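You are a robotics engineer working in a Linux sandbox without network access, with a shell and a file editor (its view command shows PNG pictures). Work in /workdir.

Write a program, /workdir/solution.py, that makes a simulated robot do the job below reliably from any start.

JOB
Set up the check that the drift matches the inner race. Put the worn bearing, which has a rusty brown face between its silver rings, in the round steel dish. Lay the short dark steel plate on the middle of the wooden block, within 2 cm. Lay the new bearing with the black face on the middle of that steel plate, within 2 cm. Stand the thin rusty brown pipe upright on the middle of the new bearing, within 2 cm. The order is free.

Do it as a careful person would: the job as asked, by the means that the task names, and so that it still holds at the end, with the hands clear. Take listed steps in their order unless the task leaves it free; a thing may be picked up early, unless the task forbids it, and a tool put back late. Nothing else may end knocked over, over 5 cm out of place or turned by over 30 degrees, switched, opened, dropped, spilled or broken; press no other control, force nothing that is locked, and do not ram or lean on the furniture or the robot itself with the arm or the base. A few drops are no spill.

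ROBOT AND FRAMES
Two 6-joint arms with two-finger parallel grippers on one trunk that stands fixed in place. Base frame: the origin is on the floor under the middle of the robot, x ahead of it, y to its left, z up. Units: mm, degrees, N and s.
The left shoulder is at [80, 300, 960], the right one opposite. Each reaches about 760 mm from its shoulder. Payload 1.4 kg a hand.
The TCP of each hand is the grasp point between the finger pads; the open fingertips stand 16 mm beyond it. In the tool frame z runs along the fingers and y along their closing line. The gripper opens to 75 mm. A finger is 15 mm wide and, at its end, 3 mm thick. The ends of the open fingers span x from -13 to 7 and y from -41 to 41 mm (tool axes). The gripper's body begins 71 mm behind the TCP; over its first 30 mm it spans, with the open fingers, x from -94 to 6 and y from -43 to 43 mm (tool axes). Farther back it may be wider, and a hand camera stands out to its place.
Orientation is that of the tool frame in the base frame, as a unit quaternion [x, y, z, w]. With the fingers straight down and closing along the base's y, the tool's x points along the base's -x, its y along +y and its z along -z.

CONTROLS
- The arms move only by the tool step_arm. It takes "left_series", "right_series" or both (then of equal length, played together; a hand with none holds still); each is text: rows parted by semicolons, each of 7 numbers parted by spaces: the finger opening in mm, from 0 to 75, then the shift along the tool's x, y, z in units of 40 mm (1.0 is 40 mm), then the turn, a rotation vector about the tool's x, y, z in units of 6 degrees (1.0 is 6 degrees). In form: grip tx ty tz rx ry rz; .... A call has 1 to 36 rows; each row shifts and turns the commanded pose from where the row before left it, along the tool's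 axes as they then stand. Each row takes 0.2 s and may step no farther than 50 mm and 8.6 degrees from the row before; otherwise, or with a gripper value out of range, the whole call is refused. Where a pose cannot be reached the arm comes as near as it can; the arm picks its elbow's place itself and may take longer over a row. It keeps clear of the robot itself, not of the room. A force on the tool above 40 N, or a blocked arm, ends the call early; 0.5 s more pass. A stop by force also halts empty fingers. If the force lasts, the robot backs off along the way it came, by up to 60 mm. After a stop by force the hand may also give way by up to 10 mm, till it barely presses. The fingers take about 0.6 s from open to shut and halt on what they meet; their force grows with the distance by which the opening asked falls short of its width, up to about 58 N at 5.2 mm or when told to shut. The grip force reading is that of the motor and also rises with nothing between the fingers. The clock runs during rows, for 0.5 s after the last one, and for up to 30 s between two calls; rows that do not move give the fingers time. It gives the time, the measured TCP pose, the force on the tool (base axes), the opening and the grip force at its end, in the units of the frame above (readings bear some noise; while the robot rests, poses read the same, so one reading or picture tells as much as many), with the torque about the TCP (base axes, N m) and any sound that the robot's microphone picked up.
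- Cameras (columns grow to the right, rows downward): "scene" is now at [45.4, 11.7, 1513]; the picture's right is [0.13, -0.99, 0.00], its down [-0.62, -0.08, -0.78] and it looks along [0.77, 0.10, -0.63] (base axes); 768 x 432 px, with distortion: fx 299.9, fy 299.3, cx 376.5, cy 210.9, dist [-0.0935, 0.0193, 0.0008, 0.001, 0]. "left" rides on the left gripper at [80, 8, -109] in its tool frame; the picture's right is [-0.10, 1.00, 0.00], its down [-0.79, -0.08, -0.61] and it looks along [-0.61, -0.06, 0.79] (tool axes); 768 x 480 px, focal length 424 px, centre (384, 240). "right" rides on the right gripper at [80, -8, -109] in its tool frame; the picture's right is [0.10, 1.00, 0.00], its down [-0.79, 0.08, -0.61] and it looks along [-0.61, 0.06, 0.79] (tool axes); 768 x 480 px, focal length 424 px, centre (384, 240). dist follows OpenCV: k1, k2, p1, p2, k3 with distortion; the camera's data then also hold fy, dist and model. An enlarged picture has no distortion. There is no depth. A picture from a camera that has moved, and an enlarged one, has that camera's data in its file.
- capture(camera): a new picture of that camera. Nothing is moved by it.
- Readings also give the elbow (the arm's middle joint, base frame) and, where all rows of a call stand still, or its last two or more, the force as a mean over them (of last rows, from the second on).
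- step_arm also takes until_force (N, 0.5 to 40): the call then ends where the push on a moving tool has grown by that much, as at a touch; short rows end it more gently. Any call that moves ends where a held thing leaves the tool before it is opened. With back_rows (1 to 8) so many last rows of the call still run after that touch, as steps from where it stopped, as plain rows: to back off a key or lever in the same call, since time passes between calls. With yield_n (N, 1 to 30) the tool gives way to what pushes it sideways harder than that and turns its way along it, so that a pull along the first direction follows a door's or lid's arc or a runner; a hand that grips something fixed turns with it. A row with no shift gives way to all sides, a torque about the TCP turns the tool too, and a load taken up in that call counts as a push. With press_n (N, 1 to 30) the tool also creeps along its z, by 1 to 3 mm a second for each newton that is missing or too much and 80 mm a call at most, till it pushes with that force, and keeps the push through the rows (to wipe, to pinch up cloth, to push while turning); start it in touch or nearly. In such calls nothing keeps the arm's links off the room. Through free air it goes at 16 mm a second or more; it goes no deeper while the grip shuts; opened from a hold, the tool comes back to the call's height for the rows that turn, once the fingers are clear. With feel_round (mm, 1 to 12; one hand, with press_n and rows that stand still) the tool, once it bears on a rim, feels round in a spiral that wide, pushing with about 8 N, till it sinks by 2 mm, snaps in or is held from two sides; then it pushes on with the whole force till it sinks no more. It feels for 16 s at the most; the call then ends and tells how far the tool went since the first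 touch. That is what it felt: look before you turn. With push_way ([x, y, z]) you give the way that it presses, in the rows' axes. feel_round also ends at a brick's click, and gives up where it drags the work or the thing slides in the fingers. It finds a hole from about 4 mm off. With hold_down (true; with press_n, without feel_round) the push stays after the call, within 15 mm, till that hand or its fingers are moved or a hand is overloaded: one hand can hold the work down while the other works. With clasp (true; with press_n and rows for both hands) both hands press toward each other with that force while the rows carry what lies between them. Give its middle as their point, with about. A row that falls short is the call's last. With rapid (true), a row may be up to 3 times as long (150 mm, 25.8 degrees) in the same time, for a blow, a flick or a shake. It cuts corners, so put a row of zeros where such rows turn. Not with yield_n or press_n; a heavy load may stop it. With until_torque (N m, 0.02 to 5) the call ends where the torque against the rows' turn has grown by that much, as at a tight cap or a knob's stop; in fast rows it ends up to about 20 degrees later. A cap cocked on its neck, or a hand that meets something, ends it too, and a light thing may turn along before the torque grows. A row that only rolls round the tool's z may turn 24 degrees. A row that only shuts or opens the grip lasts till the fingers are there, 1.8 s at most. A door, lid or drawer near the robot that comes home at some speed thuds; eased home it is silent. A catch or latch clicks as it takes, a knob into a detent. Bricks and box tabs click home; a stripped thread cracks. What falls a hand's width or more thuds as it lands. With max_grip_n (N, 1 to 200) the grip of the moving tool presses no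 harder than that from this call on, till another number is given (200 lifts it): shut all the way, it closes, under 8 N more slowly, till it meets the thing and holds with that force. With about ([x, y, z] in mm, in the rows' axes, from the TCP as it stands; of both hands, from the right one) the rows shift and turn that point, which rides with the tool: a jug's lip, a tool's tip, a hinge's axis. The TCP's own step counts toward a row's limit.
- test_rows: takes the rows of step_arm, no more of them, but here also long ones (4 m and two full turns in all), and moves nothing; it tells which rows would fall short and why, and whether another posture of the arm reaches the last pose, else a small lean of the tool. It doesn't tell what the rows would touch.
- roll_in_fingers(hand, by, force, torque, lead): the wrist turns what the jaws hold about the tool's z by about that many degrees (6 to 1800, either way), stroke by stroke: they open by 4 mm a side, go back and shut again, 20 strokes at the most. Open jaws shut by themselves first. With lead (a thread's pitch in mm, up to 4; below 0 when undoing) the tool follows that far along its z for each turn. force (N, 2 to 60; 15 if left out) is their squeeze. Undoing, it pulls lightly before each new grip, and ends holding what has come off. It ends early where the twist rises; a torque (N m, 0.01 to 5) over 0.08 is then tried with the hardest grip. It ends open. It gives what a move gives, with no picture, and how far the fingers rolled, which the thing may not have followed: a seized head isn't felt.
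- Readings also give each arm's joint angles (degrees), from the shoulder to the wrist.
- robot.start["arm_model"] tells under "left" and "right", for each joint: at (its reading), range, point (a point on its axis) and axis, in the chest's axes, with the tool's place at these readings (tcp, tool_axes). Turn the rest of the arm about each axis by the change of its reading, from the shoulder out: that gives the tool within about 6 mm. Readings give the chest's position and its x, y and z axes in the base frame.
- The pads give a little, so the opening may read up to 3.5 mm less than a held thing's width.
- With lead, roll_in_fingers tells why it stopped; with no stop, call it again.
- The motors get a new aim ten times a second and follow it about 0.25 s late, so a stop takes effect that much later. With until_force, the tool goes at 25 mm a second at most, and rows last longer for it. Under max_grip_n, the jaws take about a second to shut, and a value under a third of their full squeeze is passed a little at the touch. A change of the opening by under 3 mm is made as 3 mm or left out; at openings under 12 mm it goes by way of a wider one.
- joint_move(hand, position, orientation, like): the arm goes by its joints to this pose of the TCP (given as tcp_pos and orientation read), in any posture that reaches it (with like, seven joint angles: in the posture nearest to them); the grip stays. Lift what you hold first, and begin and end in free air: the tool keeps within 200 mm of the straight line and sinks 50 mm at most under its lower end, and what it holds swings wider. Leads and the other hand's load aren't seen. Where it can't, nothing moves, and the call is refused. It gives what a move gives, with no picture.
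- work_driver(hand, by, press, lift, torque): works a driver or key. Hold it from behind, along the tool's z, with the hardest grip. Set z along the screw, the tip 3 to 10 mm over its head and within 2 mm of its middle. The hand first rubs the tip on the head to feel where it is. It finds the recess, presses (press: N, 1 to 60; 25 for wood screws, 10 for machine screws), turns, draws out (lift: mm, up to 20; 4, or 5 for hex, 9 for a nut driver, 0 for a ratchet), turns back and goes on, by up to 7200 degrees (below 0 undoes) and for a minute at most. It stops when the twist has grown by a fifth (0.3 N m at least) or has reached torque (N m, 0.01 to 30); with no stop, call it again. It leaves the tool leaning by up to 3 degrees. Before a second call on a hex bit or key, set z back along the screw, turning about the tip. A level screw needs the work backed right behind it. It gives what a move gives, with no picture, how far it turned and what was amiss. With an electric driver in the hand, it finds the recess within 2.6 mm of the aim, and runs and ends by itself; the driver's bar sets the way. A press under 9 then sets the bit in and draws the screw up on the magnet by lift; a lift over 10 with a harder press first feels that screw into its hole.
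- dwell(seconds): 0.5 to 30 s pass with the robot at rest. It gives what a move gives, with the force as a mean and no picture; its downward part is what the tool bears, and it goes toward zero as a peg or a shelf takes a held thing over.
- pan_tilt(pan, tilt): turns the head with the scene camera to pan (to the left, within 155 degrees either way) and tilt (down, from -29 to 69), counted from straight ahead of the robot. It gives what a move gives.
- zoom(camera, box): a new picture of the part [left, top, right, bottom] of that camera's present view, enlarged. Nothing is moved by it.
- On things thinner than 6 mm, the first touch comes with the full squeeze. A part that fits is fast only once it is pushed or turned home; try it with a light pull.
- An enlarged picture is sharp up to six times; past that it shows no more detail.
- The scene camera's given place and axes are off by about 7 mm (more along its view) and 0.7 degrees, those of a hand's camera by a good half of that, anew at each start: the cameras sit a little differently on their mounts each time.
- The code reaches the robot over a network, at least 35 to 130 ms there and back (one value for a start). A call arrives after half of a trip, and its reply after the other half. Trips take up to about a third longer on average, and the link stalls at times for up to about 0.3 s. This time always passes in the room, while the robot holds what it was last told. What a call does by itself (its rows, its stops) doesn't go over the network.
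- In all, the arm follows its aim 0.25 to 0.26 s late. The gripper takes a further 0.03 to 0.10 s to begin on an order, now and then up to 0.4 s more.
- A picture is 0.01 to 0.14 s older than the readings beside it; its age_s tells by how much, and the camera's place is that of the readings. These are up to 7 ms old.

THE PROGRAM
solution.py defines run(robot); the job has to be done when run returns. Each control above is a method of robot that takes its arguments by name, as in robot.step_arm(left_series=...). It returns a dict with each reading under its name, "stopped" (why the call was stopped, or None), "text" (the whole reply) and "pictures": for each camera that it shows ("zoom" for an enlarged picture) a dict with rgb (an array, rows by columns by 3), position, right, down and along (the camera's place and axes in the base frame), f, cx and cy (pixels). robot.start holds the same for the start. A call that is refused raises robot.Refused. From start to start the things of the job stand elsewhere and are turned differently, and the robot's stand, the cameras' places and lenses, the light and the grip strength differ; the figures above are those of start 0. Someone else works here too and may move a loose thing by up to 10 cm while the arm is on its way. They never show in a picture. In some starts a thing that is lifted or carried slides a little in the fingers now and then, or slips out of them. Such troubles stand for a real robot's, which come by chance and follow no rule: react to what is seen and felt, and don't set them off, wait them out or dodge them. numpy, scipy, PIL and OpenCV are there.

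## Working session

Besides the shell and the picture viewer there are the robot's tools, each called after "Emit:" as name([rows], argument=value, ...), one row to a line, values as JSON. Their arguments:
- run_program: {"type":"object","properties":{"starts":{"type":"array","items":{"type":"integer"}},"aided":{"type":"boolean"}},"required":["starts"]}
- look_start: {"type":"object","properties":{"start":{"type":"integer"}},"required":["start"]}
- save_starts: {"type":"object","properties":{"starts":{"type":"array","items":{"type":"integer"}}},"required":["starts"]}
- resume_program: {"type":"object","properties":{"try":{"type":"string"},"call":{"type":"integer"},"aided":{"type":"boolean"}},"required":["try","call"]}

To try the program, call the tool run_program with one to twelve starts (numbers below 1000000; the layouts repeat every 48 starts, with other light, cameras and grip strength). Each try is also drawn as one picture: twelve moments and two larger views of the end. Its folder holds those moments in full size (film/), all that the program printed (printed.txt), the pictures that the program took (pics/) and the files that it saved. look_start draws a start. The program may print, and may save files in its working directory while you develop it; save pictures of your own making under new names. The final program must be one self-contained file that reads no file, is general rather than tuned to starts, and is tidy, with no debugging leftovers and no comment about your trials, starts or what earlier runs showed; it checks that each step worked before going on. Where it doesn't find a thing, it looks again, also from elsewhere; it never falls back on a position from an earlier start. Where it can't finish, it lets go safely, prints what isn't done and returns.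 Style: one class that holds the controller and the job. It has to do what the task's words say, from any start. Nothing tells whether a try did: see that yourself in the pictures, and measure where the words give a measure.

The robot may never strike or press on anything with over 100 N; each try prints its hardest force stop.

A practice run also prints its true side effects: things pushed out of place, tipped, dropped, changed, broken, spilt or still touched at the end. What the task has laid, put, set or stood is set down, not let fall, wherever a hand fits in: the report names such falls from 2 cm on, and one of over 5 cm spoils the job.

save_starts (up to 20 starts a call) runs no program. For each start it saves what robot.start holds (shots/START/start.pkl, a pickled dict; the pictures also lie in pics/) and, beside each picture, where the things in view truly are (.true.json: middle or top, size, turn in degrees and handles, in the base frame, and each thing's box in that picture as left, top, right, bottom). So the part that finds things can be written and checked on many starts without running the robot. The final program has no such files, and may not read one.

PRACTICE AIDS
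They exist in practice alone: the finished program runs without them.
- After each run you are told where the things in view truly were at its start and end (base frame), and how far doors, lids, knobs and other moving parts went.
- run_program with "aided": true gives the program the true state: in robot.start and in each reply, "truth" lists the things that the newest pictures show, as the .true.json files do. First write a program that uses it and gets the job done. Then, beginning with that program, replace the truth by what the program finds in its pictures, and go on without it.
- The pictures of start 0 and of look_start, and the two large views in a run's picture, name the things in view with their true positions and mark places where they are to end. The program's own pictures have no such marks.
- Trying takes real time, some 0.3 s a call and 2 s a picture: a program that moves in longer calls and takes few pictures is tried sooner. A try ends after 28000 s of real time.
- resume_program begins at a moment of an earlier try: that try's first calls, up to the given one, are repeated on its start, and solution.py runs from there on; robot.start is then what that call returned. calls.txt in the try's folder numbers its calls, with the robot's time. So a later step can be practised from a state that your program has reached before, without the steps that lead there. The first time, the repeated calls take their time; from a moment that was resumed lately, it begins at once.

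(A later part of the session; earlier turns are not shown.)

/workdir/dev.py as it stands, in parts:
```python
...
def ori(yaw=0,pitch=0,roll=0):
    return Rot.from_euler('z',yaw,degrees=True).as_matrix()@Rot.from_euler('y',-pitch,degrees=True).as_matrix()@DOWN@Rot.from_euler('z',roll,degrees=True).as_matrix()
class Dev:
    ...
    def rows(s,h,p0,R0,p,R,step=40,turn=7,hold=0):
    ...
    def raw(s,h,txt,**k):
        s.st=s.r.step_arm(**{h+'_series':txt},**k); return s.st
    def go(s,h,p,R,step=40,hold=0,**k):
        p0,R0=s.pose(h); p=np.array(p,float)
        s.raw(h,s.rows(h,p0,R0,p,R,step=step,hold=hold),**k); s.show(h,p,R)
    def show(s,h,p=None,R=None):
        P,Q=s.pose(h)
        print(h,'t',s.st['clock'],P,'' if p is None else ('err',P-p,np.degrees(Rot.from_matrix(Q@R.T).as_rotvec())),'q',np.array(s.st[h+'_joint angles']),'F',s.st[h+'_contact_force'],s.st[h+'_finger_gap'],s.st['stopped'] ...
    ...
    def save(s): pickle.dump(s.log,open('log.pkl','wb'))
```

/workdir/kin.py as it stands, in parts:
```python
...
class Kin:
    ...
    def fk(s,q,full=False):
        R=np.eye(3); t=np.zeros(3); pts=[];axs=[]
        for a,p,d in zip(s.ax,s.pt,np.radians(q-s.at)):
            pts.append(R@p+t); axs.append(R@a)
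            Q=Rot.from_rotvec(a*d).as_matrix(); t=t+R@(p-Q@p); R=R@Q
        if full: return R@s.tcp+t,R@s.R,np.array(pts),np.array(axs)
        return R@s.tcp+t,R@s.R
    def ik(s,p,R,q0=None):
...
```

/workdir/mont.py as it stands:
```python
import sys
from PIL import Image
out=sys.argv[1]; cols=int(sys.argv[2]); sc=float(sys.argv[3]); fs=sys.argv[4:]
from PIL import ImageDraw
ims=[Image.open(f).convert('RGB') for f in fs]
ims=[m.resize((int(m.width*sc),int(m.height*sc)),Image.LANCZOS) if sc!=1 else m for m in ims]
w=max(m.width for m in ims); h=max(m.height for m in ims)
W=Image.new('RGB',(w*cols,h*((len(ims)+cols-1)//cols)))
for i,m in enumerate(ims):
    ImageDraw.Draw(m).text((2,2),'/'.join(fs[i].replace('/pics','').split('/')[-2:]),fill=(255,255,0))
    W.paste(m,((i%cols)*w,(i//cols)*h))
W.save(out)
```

```bash
cd /workdir && sed -n 5,45p runs/007_start0/printed.txt | grep -v '^left_' | cut -c1-260 | sed 's/array//g'; python3 mont.py v/a.png 3 0.667 runs/007_start0/pics/*_zoom.png $(ls runs/007_start0/pics/*_right.png | tail -6)  $(ls runs/007_start0/pics/*_left.png | tail -3)
```

```text
right t 8.9 [ 659.7 -356.   939.3] ('err', ([-0.3, -1. ,  9.3]), ([ 0.2, -1.5,  0.2])) q [-5.5 51.   0.  47.7 39.9 89.3 -0.3] F [-14.5, 0.9, -3.1] 75.1 None []
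right t 9.9 [ 660.2 -355.1  931.1] ('err', ([ 0.2, -0.1,  1.1]), ([-0.3, -0. , -0.1])) q [-5.2 53.2  0.  44.9 42.  90.2 -0.2] F [-13.8, 1.7, -2.4] 75.1 None []
right t 10.8 [ 659.7 -354.8  930.7] ('err', ([-0.3,  0.2,  0.7]), ([ 0.1,  0.2, -0.2])) q [-5.2 53.2  0.  44.8 42.2 90.   0. ] F [-2.3, -0.3, 0.3] 75.1 None []
right t 11.8 [ 659.2 -354.7  930.7] ('err', ([-0.8,  0.3, 70.7]), ([-0. ,  0.7, -0.2])) q [-5.2 53.8  0.  43.4 43.5 90.  -0.1] F [-3.7, 0.1, -1.4] 75.1 stopped in row 2 (right hand): the force on the tool changed by as much as was asked; the commande
clock: 11.8
right_tcp_pos: [659.2, -354.7, 930.7]
right_orientation: [0.042, 0.941, -0.016, 0.336]
right_contact_force: [-3.7, 0.1, -1.4]
right_wrist_torque: [0.0, 0.0, 0.0]
right_finger_gap: 75.1
right_finger_force: 0.0
right_joint angles: [-5.2, 53.8, 0.0, 43.4, 43.5, 90.0, -0.1]
right_elbow: [292.
right t 13.0 [ 661.8 -355.2  958.8] ('err', ([ 1.8, -0.2,  8.8]), ([-0.1, -1. , -0.2])) q [-5.2 54.   0.  37.4 47.6 90.  -0.1] F [-10.3, 0.4, -1.7] 75.1 None []
right t 14.1 [ 687.1 -355.6  904.2] ('err', ([ -2.9,  -0.6, -25.8]), ([0.3, 2.9, 0. ])) q [-5.1 53.3  0.  54.4 25.2 89.8 -0.1] F [11.6, -1.4, 0.1] 75.1 None []
right t 15.0 [ 689.4 -355.7  941.7] ('err', ([-0.6, -0.7, 11.7]), ([-0.1, -1.2,  0.2])) q [-5.1 49.3  0.  55.8 23.7 89.8 -0.1] F [1.8, -0.7, 0.8] 75.1 None []
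right t 15.8 [ 689.1 -354.7  939.7] ('err', ([-0.9,  0.3,  9.7]), ([-0. , -1. ,  0.1])) q [-5.  49.4  0.  55.9 23.7 89.9  0. ] F [-0.4, -0.4, 0.0] 75.1 None []
right t 19.5 [ 692.7 -354.1  882.5] ('err', ([ 2.7,  0.9, 22.5]), ([-0.2, -0.9, -0. ])) q [-4.9 52.6  0.  63.1 13.4 90.1 -0.1] F [-4.6, -0.2, -0.4] 75.1 stopped in row 15 (right hand): the force on the tool changed by as much as was asked; the comman

right t 20.8 [ 689.3 -353.4  944.8] ('err', ([-0.7,  1.6, -5.2]), ([ 0.1,  1.3, -0. ])) q [-4.8 52.1  0.  48.5 30.7 90.1  0.1] F [8.0, -0.9, 0.6] 75.1 None []
right t 21.9 [ 720.3 -356.2  927.8] ('err', ([ 0.3, -1.2, -2.2]), ([ 0.2,  0.4, -0.1])) q [-4.8 52.   0.  59.8  8.7 90.2  0.2] F [11.5, -0.6, -0.3] 75.1 None []
right t 22.7 [ 719.9 -356.1  927.1] ('err', ([-0.1, -1.1, -2.9]), ([ 0.3,  0.4, -0. ])) q [-4.8 51.9  0.  60.2  8.4 90.2  0.2] F [7.1, -1.5, -0.3] 75.1 None []
right t 23.6 [ 719.2 -354.5  928.7] ('err', ([-0.8,  0.5, -1.3]), ([-0. ,  0. , -0.2])) q [-4.6 51.3  0.  61.3  7.4 90.6  0.2] F [1.0, -0.3, -0.2] 75.1 None []
right t 26.9 [ 723.3 -353.8  894.8] ('err', ([ 3.3,  1.2, 34.8]), ([-0.2, -1.9,  0. ])) q [-4.5 53.4  0.  66.5 -1.8 90.4  0.2] F [-0.5, 0.5, -1.8] 75.1 stopped in row 13 (right hand): the force on the tool changed by as much as was asked; the command

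right t 28.4 [ 718.3 -354.   930.3] ('err', ([ -1.7,   1. , -19.7]), ([0.2, 2. , 0. ])) q [-4.6 52.5  0.  57.  12.6 90.4  0.2] F [-4.6, -0.2, -3.1] 75.1 None []
right t 30.2 [ 551.8 -251.7 1011.6] ('err', ([ 1.8, -1.7, 11.6]), ([ 0.1, -0.6,  0.4])) q [ 5.6 33.2  0.  56.8 59.4 90.1  0.3] F [-8.9, -1.7, -5.3] 75.1 None []
right t 31.5 [ 482.1 -228.5  942.3] ('err', ([ 0.1,  1.1, -0.3]), ([-0.3, -0.3, -0.1])) q [ 9.8 30.8  0.  73.2 60.8 91.6  4.6] F [8.7, 0.9, 2.6] 75.1 None []
right t 32.3 [ 480.6 -228.7  942. ] ('err', ([-1.4,  0.9, -0.6]), ([ 0. ,  0.2, -0.1])) q [ 9.6 30.8  0.  73.3 61.1 91.2  4.6] F [0.7, 0.5, -0.4] 75.1 None []
right t 33.2 [ 480.3 -229.7  942.6] ('err', ([-1.7, -0.1, -0. ]), ([-0.1,  0.2, -0.3])) q [ 9.5 30.8  0.  73.1 61.3 91.2  4.5] F [-2.0, -1.1, -2.5] 75.1 None []
right t 34.5 [ 500.1 -200.6 1000.5] ('err', ([ 0.1, -0.6,  0.5]), ([ 0.2,  0.1, -0.2])) q [13.  21.9  0.  75.9 52.3 91.4  2.8] F [7.6, 1.9, 3.6] 75.1 None []
right t 36.0 [581.9 -98.6 969.7] ('err', ([-2.1, -0.8,  8.7]), ([-0.1, -0.8, -0.2])) q [21.2 38.4  0.  62.4 38.4 90.5  0.1] F [3.8, 0.3, 1.7] 75.1 None []
right t 36.8 [584.6 -96.1 960.2] ('err', ([ 0.6,  1.7, -0.8]), ([0.1, 0. , 0.5])) q [21.2 40.1  0.  61.3 38.6 89.7 -0.1] F [-7.3, -2.6, -2.8] 75.1 None []
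```

View /workdir/v/a.png

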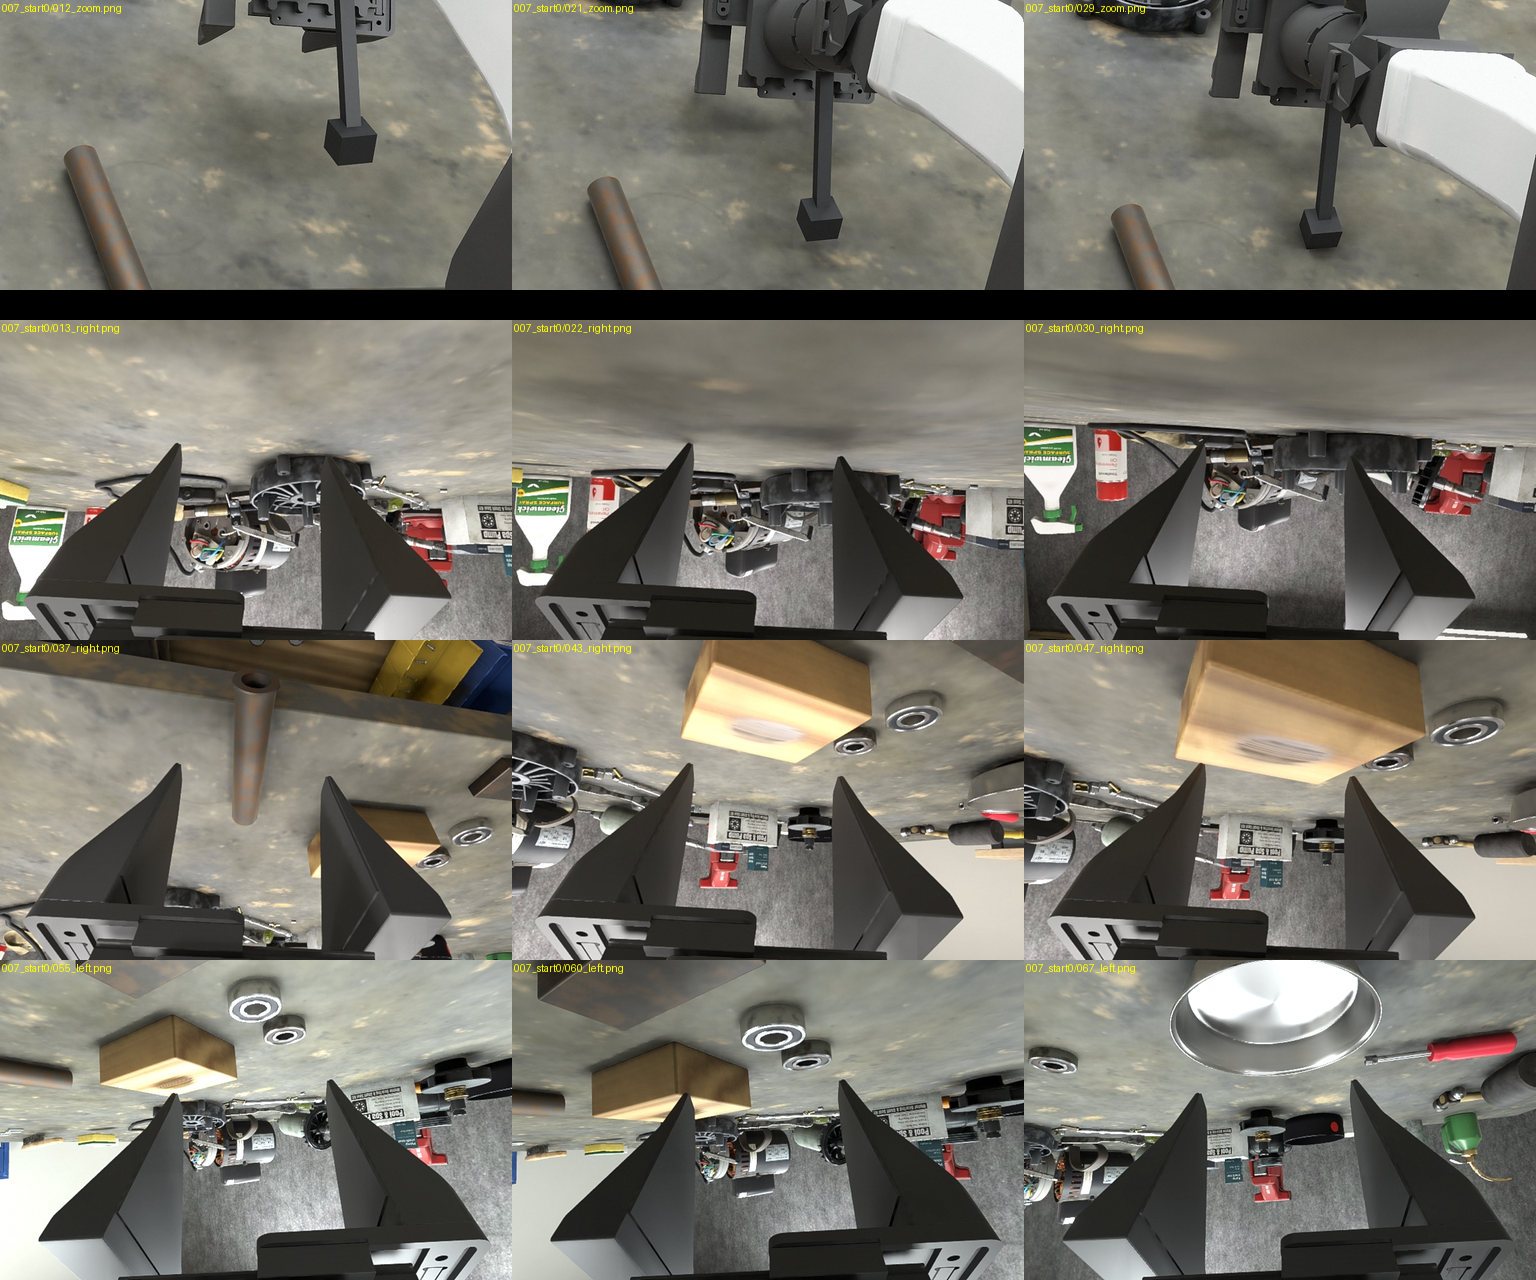

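```bash
cd /workdir && grep -o 'stopped in row 15.*' runs/007_start0/printed.txt; cat dev.py kin.py | sed '/^if __name__/,$d' > solution.py; cat >> solution.py <<'E'
def run(robot):
    d=Dev(robot); rng=np.random.default_rng(1); out=[]
    d.go('right',[400,-300,960],ori(0,0)); d.go('left',[400,300,960],ori(0,0))
    for h,sg in (('right',-1),('left',1)):
        k=Kin(robot.start,h)
        d.go(h,[450,sg*350,1020],ori(0,40))
        for base,pitch in (([520,sg*250,1000],30),([680,sg*200,1000],55)):
            p=np.array(base,float); R=ori(-sg*5,pitch)
            d.go(h,p,R)
            d.st=robot.joint_move(hand=h,position=list(p),orientation=list(Rot.from_matrix(R).as_quat())); d.show(h,p,R)
            out.append((h,p,R,dict(d.st)))
            for i in range(16):
                s=[1,.3,.1,.05][i%4]
                p2=(np.array(base) if i%4==0 else p)+rng.normal(size=3)*20*s; R2=Rot.from_rotvec(rng.normal(size=3)*.08*s).as_matrix()@(ori(-sg*5,pitch) if i%4==0 else R)
                d.raw(h,d.rows(h,p,R,p2,R2,step=15,hold=i%2)); p,R=p2,R2
                out.append((h,p,R,dict(d.st)))
        d.go(h,[400,sg*400,1020],ori(0,40))
    print(robot.test_rows(right_series='75 0 0 1 0 0 0;75 0 0 20 0 0 0')['text'])
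    pickle.dump((out,{k:v for k,v in robot.start.items() if k!='pictures'}),open('fr.pkl','wb'))
E
```

```text
stopped in row 15 (right hand): the force on the tool changed by as much as was asked; the commanded pose now lies on the row's line, as far along as the tool got []
```

Emit:
run_program(starts=[1])

```text
start 1: the program ran to its end; ended at 83 s after 79 calls; force stops 0; side effects: none; picture: runs/008_start1/film.png
truly, at the start (base frame, mm): worn bearing middle [646.0, 23.0, 866.0], turned -179.0 degrees; dish top [586.0, 183.0, 874.0], turned 171.0 degrees; short press plate middle [512.0, 29.0, 866.0], turned -90.0 degrees; hardwood block top [620.0, -84.0, 898.0], turned -90.0 degrees; new bearing middle [580.0, 13.0, 866.0], turned -2.0 degrees; steel drift pipe middle [524.0, -226.0, 872.0], turned -85.0 degrees; steel parts dish middle [586.0, 183.0, 881.0], turned 171.0 degrees; hardwood block middle [620.0, -84.0, 879.0], turned -90.0 degrees; new bearing inner race middle [580.0, 13.0, 866.0], turned to 0.0 degrees (shut 0.0, open 360.0); worn bearing inner race middle [646.0, 23.0, 866.0], turned to 0.0 degrees (shut 0.0, open 360.0); long nut driver middle [748.0, 437.0, 871.0], turned -90.0 degrees
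truly, at the end (base frame, mm): worn bearing middle [646.0, 23.0, 866.0], turned -179.0 degrees; dish top [586.0, 183.0, 874.0], turned 171.0 degrees; short press plate middle [512.0, 29.0, 866.0], turned -90.0 degrees; hardwood block top [620.0, -84.0, 898.0], turned -90.0 degrees; new bearing middle [580.0, 13.0, 866.0], turned -2.0 degrees; steel drift pipe middle [524.0, -226.0, 872.0], turned -85.0 degrees; steel parts dish middle [586.0, 183.0, 881.0], turned 171.0 degrees; long nut driver middle [748.0, 437.0, 871.0], turned -90.0 degrees; hardwood block middle [620.0, -84.0, 879.0], turned -90.0 degrees
truly, parts that move: new bearing inner race turns from 0 (shut) to 360 (open) degrees: 0 at the start, 0 to 0 on the way, 0 at the end; worn bearing inner race turns from 0 (shut) to 360 (open) degrees: 0 at the start, 0 to 0 on the way, 0 at the end; front puller jaw turns from -6 (shut) to 28 (open) degrees: -0.3 at the start, -0.3 to -0.3 on the way, -0.3 at the end; upper puller jaw turns from -6 (shut) to 28 (open) degrees: 21 at the start, 21 to 21 on the way, 21 at the end; puller spindle slides from -60 (shut) to 2 (open) mm: 0 at the start, 0 to 0 on the way, 0 at the end; shaft seal box lid turns from 0 (shut) to 150 (open) degrees: -0 at the start, -0 to -0 on the way, -0 at the end; repair kit box lid turns from 0 (shut) to 150 (open) degrees: -0 at the start, -0 to -0 on the way, -0 at the end
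953.5] ('err', array([-2.5, -1.5, -6.5]), array([-0.2,  0.8,  0.1])) q [-0.1 25.3  0.  79.8 75.8 90.2 -0.2] F [-2.9, -0.6, -2.7] 75.0 None []
left t 1.9 [398.5 301.2 956.1] ('err', array([-1.5,  1.2, -3.9]), array([ 0.1,  0.7, -0.1])) q [-0.1 25.4  0.  79.  76.3 90.1 -0.2] F [-1.6, 0.2, -2.8] 75.0 None []
right t 3.7 [ 451.4 -349.  1026.2] ('err', array([1.4, 1. , 6.2]), array([ 0. ,  0. , -0.4])) q [-8.6  0.6  0.  99.7 39.9 84.7 -6.4] F [4.9, -0.5, 3.1] 75.0 None []
right t 5.0 [ 518.8 -248.3 1003.2] ('err', array([-1.2,  1.7,  3.2]), array([ 0.5, -1.2,  0.3])) q [ 6.4 23.3  0.  73.8 51.6 90.1  1.1] F [-8.6, -2.4, -4.2] 75.0 None []
right t 5.8 [ 519.7 -248.9 1002.5] ('err', array([-0.3,  1.1,  2.5]), array([ 0.4, -0.5,  0.3])) q [ 6.3 24.   0.  72.8 52.5 90.3  1.1] F [-4.5, -0.8, -2.0] 75.0 None []
right t 23.9 [ 679.8 -203.1 1001.9] ('err', array([-0.2, -3.1,  1.9]), array([ 0.3,  0.3, -0.6])) q [ 9.8 45.   0.  51.9 28.5 94.2  3.3] F [-12.9, -2.8, -2.7] 75.0 None []
right t 24.7 [ 679.4 -200.7 1002.5] ('err', array([-0.6, -0.7,  2.5]), array([ 0.2,  0.2, -0.1])) q [10.  44.9  0.  52.  28.5 94.2  3.1] F [-0.3, -0.6, 0.3] 75.0 None []
right t 42.7 [ 403.2 -400.8 1020.6] ('err', array([ 3.2, -0.8,  0.6]), array([ 0.4, -0.9, -0.2])) q [-20.8  -6.9   0.  108.2  39.8  76.3 -15.6] F [0.5, -0.7, -1.6] 75.0 None []
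left t 44.5 [ 449.9  349.5 1022.1] ('err', array([-0.1, -0.5,  2.1]), array([-0. ,  0.1,  0.4])) q [ -8.8   0.3   0.  101.   39.   84.5  -6.5] F [5.3, 1.1, 1.9] 75.0 None []
left t 45.9 [ 518.   249.9 1002.4] ('err', array([-2. , -0.1,  2.4]), array([-0.3, -0.8, -0.3])) q [ 6.3 23.4  0.  73.8 52.  90.3  1. ] F [-9.9, 0.7, -4.4] 75.0 None []
left t 46.7 [ 518.4  250.3 1002. ] ('err', array([-1.6,  0.3,  2. ]), array([-0.3, -0.6, -0.2])) q [ 6.2 23.5  0.  73.7 52.1 90.4  1. ] F [-5.2, 0.9, -2.0] 75.0 None []
left t 64.1 [ 676.5  199.5 1002.7] ('err', array([-3.5, -0.5,  2.7]), array([ 0.9, -0.2, -0.7])) q [10.2 43.6  0.  54.5 26.9 94.2  1.8] F [1.5, 0.5, 1.4] 75.0 None []
left t 64.9 [ 678.   200.1 1004.3] ('err', array([-2. ,  0.1,  4.3]), array([ 0.4, -0.4, -0.3])) q [10.1 43.8  0.  54.  26.9 94.2  2.4] F [-9.2, 0.8, -3.2] 75.0 None []
left t 83.1 [ 400.5  402.  1023.2] ('err', array([0.5, 2. , 3.2]), array([ 0.6, -0.1,  0.3])) q [-20.5  -7.1   0.  107.5  41.1  77.6 -16. ] F [5.7, 1.9, 2.6] 75.0 None []
right hand would fall short: row 2 (row 2: the arm is stretched; short by 373.0 mm and 0.0 degrees; no clear posture reaches the last pose from here)
```

```bash
cd /workdir && cat > an1.py <<'E'
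from kin import *
np.set_printoptions(precision=1,suppress=True,linewidth=170,formatter={'float':lambda v:'%5.1f'%v})
out,st=pickle.load(open('runs/008_start1/fr.pkl','rb'))
K={h:Kin(st,h) for h in('left','right')}; last=None
for h,p,R,r in out[:34]:
    k=K[h]; q=np.array(r[h+'_joint angles'])[k.idx]
    P,Q=k.fk(q); Pm=np.array(r[h+'_tcp_pos']); Qm=Rot.from_quat(r[h+'_orientation']).as_matrix()
    qc=k.ik(p,R,q)[0]; qm=k.ik(Pm,Qm,q)[0]
    print('fk',P-Pm,'e',Pm-p,'dqc',qc-(qc if last is None else last),'lag',qc-qm); last=qc
E
python3 an1.py
```

```text
fk [  0.0  -0.1   0.1] e [ -0.3   1.1   2.5] dqc [  0.0   0.0   0.0   0.0   0.0   0.0] lag [  0.0   0.5  -0.4   0.4   0.4   0.1]
fk [ -0.2  -0.2  -0.3] e [ -0.4   0.1   3.1] dqc [  3.9   8.7 -15.9  12.2   5.6  -0.8] lag [  0.1   0.9  -0.9   0.8   0.4  -0.2]
fk [ -0.0   0.5   0.2] e [  1.4  -1.2   0.4] dqc [  0.3  -0.7   0.7   0.0  -0.6  -0.2] lag [  0.2   0.4  -0.7   0.9   0.1   0.0]
fk [ -0.1   0.5   0.1] e [  0.8  -1.2  -1.8] dqc [ -0.1  -0.5   1.1  -0.5  -0.2   0.1] lag [  0.1  -0.2  -0.1   0.2  -0.2  -0.0]
fk [  0.2   0.3  -0.0] e [  1.0  -0.9  -2.2] dqc [ -0.0   0.1  -0.3   0.4  -0.1  -0.2] lag [  0.1   0.0  -0.6   0.6  -0.1  -0.0]
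fk [  0.0  -0.1  -0.3] e [  0.2   1.2  -2.1] dqc [ -8.4 -19.9  31.4 -15.5  -5.7  -4.4] lag [ -0.3  -0.7   0.6  -0.6  -0.5  -0.3]
fk [ -0.1   0.2  -0.1] e [ -1.2   0.4   2.0] dqc [ -2.4   3.6  -4.3   1.5  -4.1  -1.6] lag [ -0.2   0.7  -0.6   0.4  -0.5  -0.2]
fk [ -0.2   0.1  -0.5] e [  0.3   0.5   1.8] dqc [ -0.5  -0.7   1.0  -0.8  -0.1  -0.1] lag [ -0.2   0.0   0.4  -0.2  -0.3  -0.2]
fk [ -0.2   0.3  -0.4] e [  0.4   0.7   1.8] dqc [ -0.1  -0.0   0.0  -0.0  -0.0  -0.0] lag [ -0.2   0.0   0.4  -0.2  -0.3  -0.1]
fk [ -0.1   0.2  -0.7] e [ -0.9   0.1   2.3] dqc [ 10.9  18.5 -30.0  14.1  10.8  10.9] lag [  0.1   0.5  -0.3   0.1   0.5   0.5]
fk [  0.0   0.3  -0.5] e [ -1.0   3.3  -1.4] dqc [ -0.8  -0.6   0.1  -1.3   0.1  -0.5] lag [ -0.4  -0.1  -0.1  -0.1   0.2   0.1]
fk [ -0.1   0.3  -0.1] e [ -0.7   2.0   2.2] dqc [  0.3   0.2   0.2  -0.1   0.7   0.2] lag [ -0.1  -0.0   0.5  -0.5   0.6   0.4]
fk [ -0.1   0.8  -0.3] e [ -0.3   1.7   2.5] dqc [  0.1   0.4  -0.3   0.2  -0.0   0.2] lag [ -0.1   0.2   0.1  -0.1   0.5   0.5]
fk [ -0.4   0.5  -0.3] e [  0.6   0.6  -1.3] dqc [ -1.5 -14.4  23.3 -13.6  -5.4   5.6] lag [ -0.3  -0.9   1.1  -1.0  -0.4   0.4]
fk [ -0.4  -0.2   0.1] e [ -0.5   1.4  -3.8] dqc [ -0.1  -2.3   2.9  -2.8   0.9   1.3] lag [ -0.1  -0.6   0.2  -0.3   0.4   0.6]
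fk [ -0.1  -0.2  -0.6] e [ -2.3   1.5  -2.4] dqc [  0.1   0.6  -0.6   0.2  -0.1  -0.1] lag [ -0.2   0.1  -0.5  -0.0   0.2   0.4]
fk [ -0.4   0.3  -0.3] e [ -1.1   0.8   2.1] dqc [  0.1   0.5  -0.7   0.5   0.4   0.5] lag [ -0.1   0.3  -0.0  -0.1   0.2   0.3]
fk [ -0.3   0.1  -0.4] e [ -0.6  -0.7   2.5] dqc [  2.0  26.8 -28.0 -20.0   1.3  -9.1] lag [  0.1  -0.0   0.7  -0.9   0.1  -0.2]
fk [  0.0   0.1   0.1] e [ -1.4   2.0 -10.5] dqc [ -1.0  -3.8  15.2 -14.7  -4.7  -1.9] lag [ -0.3  -0.6  -0.7   0.4  -0.4  -0.4]
fk [ -0.3   0.2   0.1] e [ -0.9  -1.9 -10.3] dqc [  0.9  -1.0   1.0  -1.2   2.4   1.8] lag [  0.2  -0.8  -0.0  -0.5   0.4   0.2]
fk [ -0.1   0.7  -0.5] e [ -3.0  -1.7  -6.5] dqc [ -0.2   0.9  -1.1   0.1  -0.5  -0.3] lag [  0.1   0.1  -1.0  -0.0  -0.2   0.0]
fk [ -0.2   0.7  -0.3] e [ -2.0  -1.5  -3.7] dqc [ -0.1  -0.1   0.6  -0.7  -0.2  -0.0] lag [  0.0  -0.1  -0.1  -0.6  -0.2   0.1]
fk [  0.2   0.1  -0.1] e [ -9.2   9.4  11.6] dqc [ -3.6  24.0 -46.3  37.3   0.7   4.2] lag [ -0.9   1.2  -0.1   2.3   0.4   1.4]
fk [ -0.1   0.7   0.2] e [-10.7   6.9  -8.9] dqc [  0.5   8.7 -17.3   8.7   0.4  -0.7] lag [ -0.7  15.0 -32.1  18.6   0.4   0.8]
fk [ -0.0   0.4  -0.4] e [ -9.3   5.4  -4.8] dqc [  0.2  -0.5   1.0  -0.6   0.8   0.2] lag [ -0.5  15.1 -31.7  18.4   0.4   1.0]
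fk [ -0.1  -0.2   0.1] e [ -8.8   6.4  -2.9] dqc [ -0.2  -0.2   0.7  -0.5  -0.4   0.1] lag [ -0.7  14.9 -31.0  18.0   0.3   1.1]
fk [ -0.2   0.7  -0.1] e [-12.4   6.4  -4.0] dqc [  2.9 -23.0  37.9 -23.5   4.3   1.2] lag [ -0.7   7.4 -16.0  11.6   0.5   1.2]
fk [  0.0   0.4  -0.3] e [-12.7   9.0   4.4] dqc [ -0.6   0.6   0.8  -2.0  -1.5  -2.7] lag [ -1.1   7.9 -15.5  11.4  -0.1   0.7]
fk [ -0.0   0.7   0.2] e [-10.6   8.4   7.5] dqc [  0.1  -0.6   1.7  -0.7   0.1   0.2] lag [ -1.0   7.3 -13.9  10.7  -0.0   0.9]
fk [  0.0   0.1   0.1] e [-12.0   8.1   2.5] dqc [ -0.0   0.4  -1.2   1.2  -0.2   0.1] lag [ -1.0   7.7 -15.6  11.8  -0.2   1.1]
fk [ -0.3   0.3   0.4] e [-11.0   3.4  -4.3] dqc [  0.7  -9.4  14.6  -7.1  -2.2  -2.4] lag [ -0.6   5.1 -11.3   9.1  -0.1   0.6]
fk [  0.0   0.1  -0.4] e [-11.6   3.4  -7.0] dqc [  0.7  -1.7   2.9  -0.2  -0.0  -1.8] lag [ -0.6   5.1 -12.0   9.9   0.0   0.9]
fk [  0.0   0.1  -0.4] e [-13.1   4.4  -5.4] dqc [ -0.2   0.5  -0.5   0.3  -0.6   1.3] lag [ -0.8   5.6 -12.5  10.1  -0.2   1.5]
fk [ -0.2   0.9  -0.6] e [-12.2   4.3  -3.8] dqc [ -0.0  -0.3   1.0  -0.8  -0.3  -0.2] lag [ -0.8   5.2 -11.5   9.3  -0.2   1.3]
```

```bash
cd /workdir && cat > an2.py <<'E'
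import pickle,numpy as np,cv2
from scipy.spatial.transform import Rotation as Rot
np.set_printoptions(precision=1,suppress=True,linewidth=170)
L=pickle.load(open('runs/007_start0/log.pkl','rb'))
def proj(p,P):
    d=(P-p['position'])@np.array([p['right'],p['down'],p['along']]).T
    return d[:,:2]/d[:,2:]*p['f']+[p['cx'],p['cy']]
def circ(c,r):
    a=np.linspace(0,2*np.pi,60); return np.c_[c[0]+r*np.cos(a),c[1]+r*np.sin(a),a*0+c[2]]
outs=[]
for l in L:
    if l['tag'] in('block','new100','pipe'):
        p=l['pic']; im=cv2.resize(p['rgb'][:260,:,::-1].copy(),None,fx=1,fy=1)
        cs=[circ((595,30,872),20),circ((656,27,872),20),np.array([[575,-134,898],[665,-134,898],[665,-34,898],[575,-34,898],[575,-134,898]]),np.array([[575,-134,860],[665,-134,860],[665,-34,860],[575,-34,860],[575,-134,860]]),np.array([[456.8,-232,872],[591.2,-220,872]])]
        for c in cs: cv2.polylines(im,[np.int32(proj(p,c)*16)],False,(0,255,0),1,cv2.LINE_AA,4)
        outs.append(im)
cv2.imwrite('v/a.png',np.vstack([np.hstack(outs[:2]),np.hstack(outs[2:4])]))
# fingertips
from PIL import Image
W=[]
for s in range(8):
    d=pickle.load(open(f'shots/{s}/start.pkl','rb'))
    W.append(np.hstack([d['pictures']['right']['rgb'][165:245,230:310],d['pictures']['right']['rgb'][165:245,455:535],d['pictures']['left']['rgb'][165:245,230:310],d['pictures']['left']['rgb'][165:245,455:535]]))
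W=np.hstack([np.vstack(W[:4]),np.vstack(W[4:])]); Image.fromarray(cv2.resize(W,None,fx=2,fy=2)).save('v/b.png')
E
python3 an2.py
```

```text
(no output)
```

View /workdir/v/a.png

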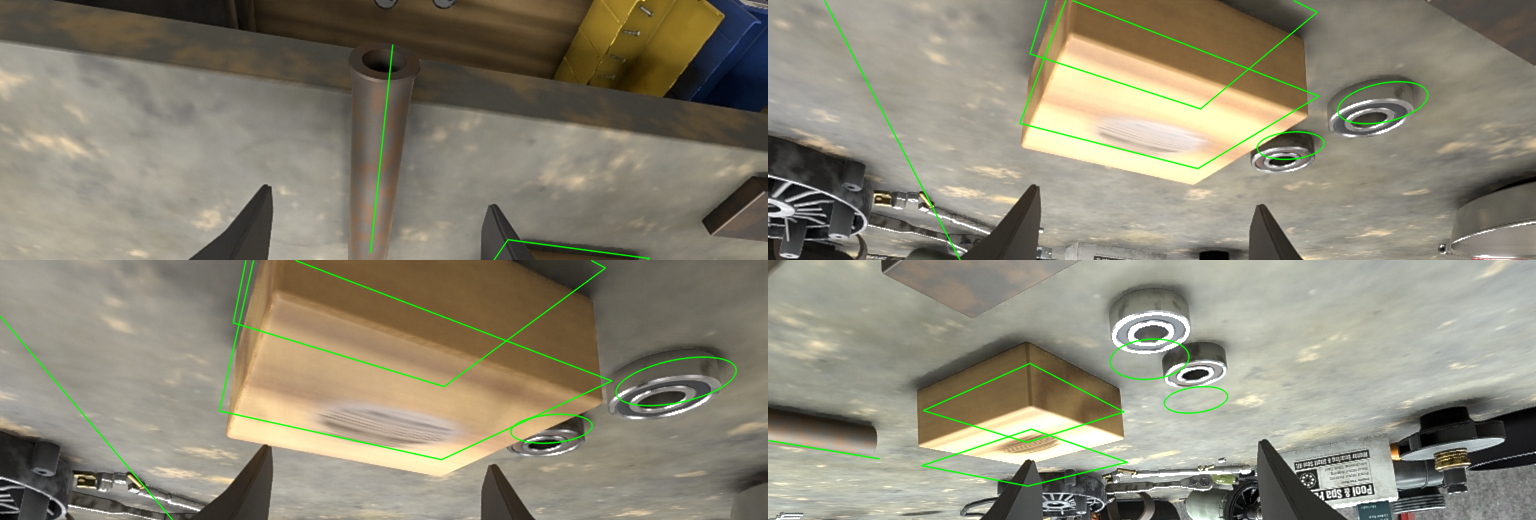

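View /workdir/v/b.png

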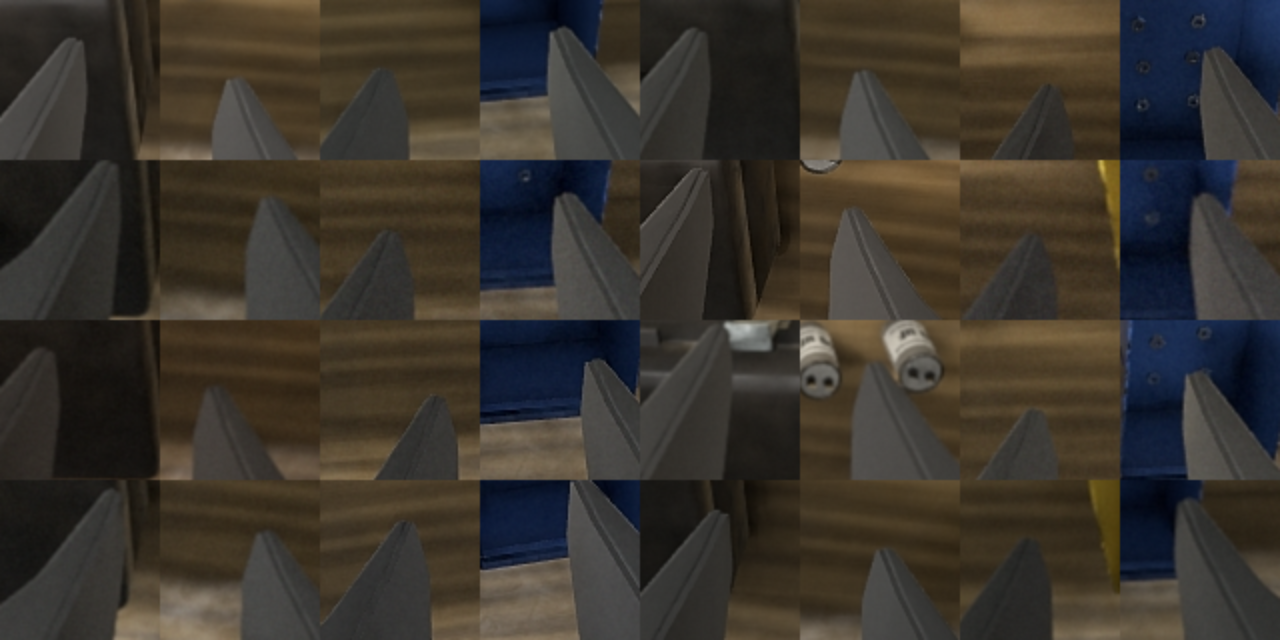

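```bash
cd /workdir && cat > an3.py <<'E'
from kin import *
import json
st=pickle.load(open('shots/0/start.pkl','rb')); K={h:Kin(st,h) for h in('left','right')}
def ok(h,p,R):
    k=K[h]; d=p[:2]-k.pt[0][:2]; az=np.degrees(np.arctan2(d[1],d[0]))*k.ax[0][2]
    q,e,m=k.ik(p,R,[az,35,75,30,90,0]); return e<1 and m>5 and q[2]>28
def tcp(c,yaw,p):
    R=ori(yaw,p); low=R@[6,0,16]; f=np.array([np.cos(np.radians(yaw)),np.sin(np.radians(yaw)),0])
    return np.array([c[0],c[1],c[2]+1.5])-low+f*1,R
def az(h,c): return np.degrees(np.arctan2(c[1]-K[h].pt[0][1],c[0]-60))
def minp(h,c,yaw=None):
    for p in range(0,64,2):
        if ok(h,*tcp(c,az(h,c) if yaw is None else yaw,p)): return p
    return 99
for s in range(48):
    t={a['name']:a for a in json.load(open(f'shots/{s}/pics/000_scene.true.json'))['things'] if 'centre' in a}
    g=lambda n,z:[*t[n]['centre'][:2],z]
    o=f'{s:2d}'
    for n,z in(('worn bearing',860),('steel parts dish',862),('new bearing',860),('hardwood block',898)): o+=f" {n[:5]} {minp('left',g(n,z)):2d}/{minp('right',g(n,z)):2d}"
    c=g('short press plate',860); o+=f" plate {minp('left',c,-90):2d}/{minp('right',c,90):2d}"
    b=t['hardwood block']['centre']; o+=f" gap {b[0]-c[0]-64:.0f} dy {c[1]-b[1]:.0f}"
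    print(o)
E
python3 an3.py
```

```text
 0 worn  44/50 steel 22/99 new b 32/38 hardw 52/34 plate 24/32 gap 42 dy 103
 1 worn  42/48 steel 20/58 new b 30/34 hardw 52/34 plate 22/32 gap 44 dy 113
 2 worn  30/46 steel 14/99 new b 16/32 hardw 42/32 plate 46/ 2 gap 18 dy -66
 3 worn  36/50 steel 16/99 new b 26/36 hardw 52/34 plate 38/ 2 gap 62 dy -2
 4 worn  34/44 steel 16/58 new b 16/32 hardw 42/32 plate 32/18 gap 16 dy 11
 5 worn  40/58 steel 24/99 new b 24/44 hardw 46/38 plate 99/ 2 gap 22 dy -146
 6 worn  42/99 steel 30/99 new b 26/99 hardw 46/62 plate 40/40 gap 62 dy -76
 7 worn  54/46 steel 26/54 new b 42/30 hardw 62/30 plate 46/ 8 gap 40 dy 45
 8 worn  36/46 steel 18/99 new b 24/34 hardw 52/34 plate 99/ 2 gap 20 dy -105
 9 worn  42/42 steel 22/99 new b 30/26 hardw 56/32 plate 40/ 0 gap 60 dy 15
10 worn  48/44 steel 18/99 new b 36/30 hardw 60/32 plate 38/ 6 gap 54 dy 50
11 worn  28/99 steel 16/99 new b 14/48 hardw 38/46 plate 38/28 gap 27 dy -70
12 worn  38/58 steel 16/99 new b 20/44 hardw 46/40 plate 42/28 gap 22 dy -14
13 worn  44/42 steel 18/48 new b 28/28 hardw 60/32 plate 50/ 2 gap 44 dy 10
14 worn  44/52 steel 24/99 new b 26/34 hardw 54/34 plate 40/ 4 gap 54 dy -2
15 worn  56/58 steel 32/99 new b 38/38 hardw 58/38 plate 52/32 gap 29 dy 26
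16 worn  32/58 steel 20/99 new b 20/44 hardw 42/42 plate  4/52 gap 37 dy 132
17 worn  36/99 steel 22/99 new b 18/48 hardw 42/42 plate 40/24 gap 29 dy -45
18 worn  24/36 steel  0/62 new b  8/14 hardw 34/16 plate 26/ 0 gap 14 dy -22
19 worn  42/56 steel 18/99 new b 22/34 hardw 52/36 plate 38/10 gap 49 dy 9
20 worn  44/56 steel 24/99 new b 30/38 hardw 52/36 plate 16/32 gap 51 dy 122
21 worn  50/99 steel 30/99 new b 28/48 hardw 52/52 plate 58/58 gap 21 dy 14
22 worn  50/58 steel 28/99 new b 34/42 hardw 62/46 plate 54/26 gap 58 dy -18
23 worn  44/56 steel 24/99 new b 26/38 hardw 50/36 plate 28/30 gap 39 dy 82
24 worn  34/60 steel 20/99 new b 18/44 hardw 40/44 plate 24/36 gap 35 dy 20
25 worn  48/50 steel 24/99 new b 28/32 hardw 52/34 plate 30/16 gap 56 dy 52
26 worn  42/42 steel 18/99 new b 30/28 hardw 56/34 plate 54/20 gap 15 dy 3
27 worn  52/58 steel 36/99 new b 36/44 hardw 99/44 plate 48/32 gap 61 dy 54
28 worn  50/42 steel 24/50 new b 40/26 hardw 99/30 plate 56/ 0 gap 44 dy 7
29 worn  46/99 steel 30/99 new b 30/46 hardw 58/48 plate 99/99 gap 28 dy -137
30 worn  26/42 steel  6/58 new b  6/30 hardw 38/26 plate 26/ 0 gap 33 dy -17
31 worn  48/42 steel 20/99 new b 34/30 hardw 58/32 plate 50/ 0 gap 50 dy -19
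32 worn  44/40 steel 26/62 new b 30/30 hardw 58/32 plate 30/14 gap 59 dy 82
33 worn  32/58 steel 16/99 new b 18/48 hardw 42/42 plate 20/32 gap 45 dy 29
34 worn  40/62 steel 24/99 new b 24/44 hardw 44/42 plate 26/20 gap 55 dy -5
35 worn  38/46 steel 20/99 new b 24/34 hardw 52/36 plate 50/24 gap 17 dy -3
36 worn  42/46 steel 18/62 new b 30/36 hardw 52/34 plate 32/ 8 gap 63 dy 30
37 worn  34/50 steel 20/99 new b 20/34 hardw 50/36 plate 42/12 gap 43 dy -9
38 worn  48/52 steel 22/99 new b 28/34 hardw 56/34 plate 99/ 0 gap 28 dy -110
39 worn  99/54 steel 40/56 new b 46/34 hardw 99/40 plate 56/22 gap 60 dy 48
40 worn  40/42 steel 18/58 new b 24/30 hardw 52/34 plate 36/ 6 gap 60 dy 14
41 worn  99/50 steel 32/99 new b 44/32 hardw 99/40 plate 99/38 gap 34 dy -24
42 worn  34/52 steel 20/99 new b 20/40 hardw 48/38 plate 36/14 gap 47 dy -9
43 worn  30/99 steel 16/99 new b 14/56 hardw 36/50 plate 30/20 gap 49 dy -108
44 worn  38/48 steel 18/99 new b 22/32 hardw 50/36 plate 46/14 gap 32 dy -17
45 worn  36/56 steel 22/99 new b 22/42 hardw 46/40 plate 10/42 gap 43 dy 114
46 worn  54/54 steel 30/99 new b 36/38 hardw 99/42 plate 60/18 gap 59 dy -11
47 worn  48/40 steel 22/42 new b 36/26 hardw 99/30 plate 54/ 6 gap 32 dy 35
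```

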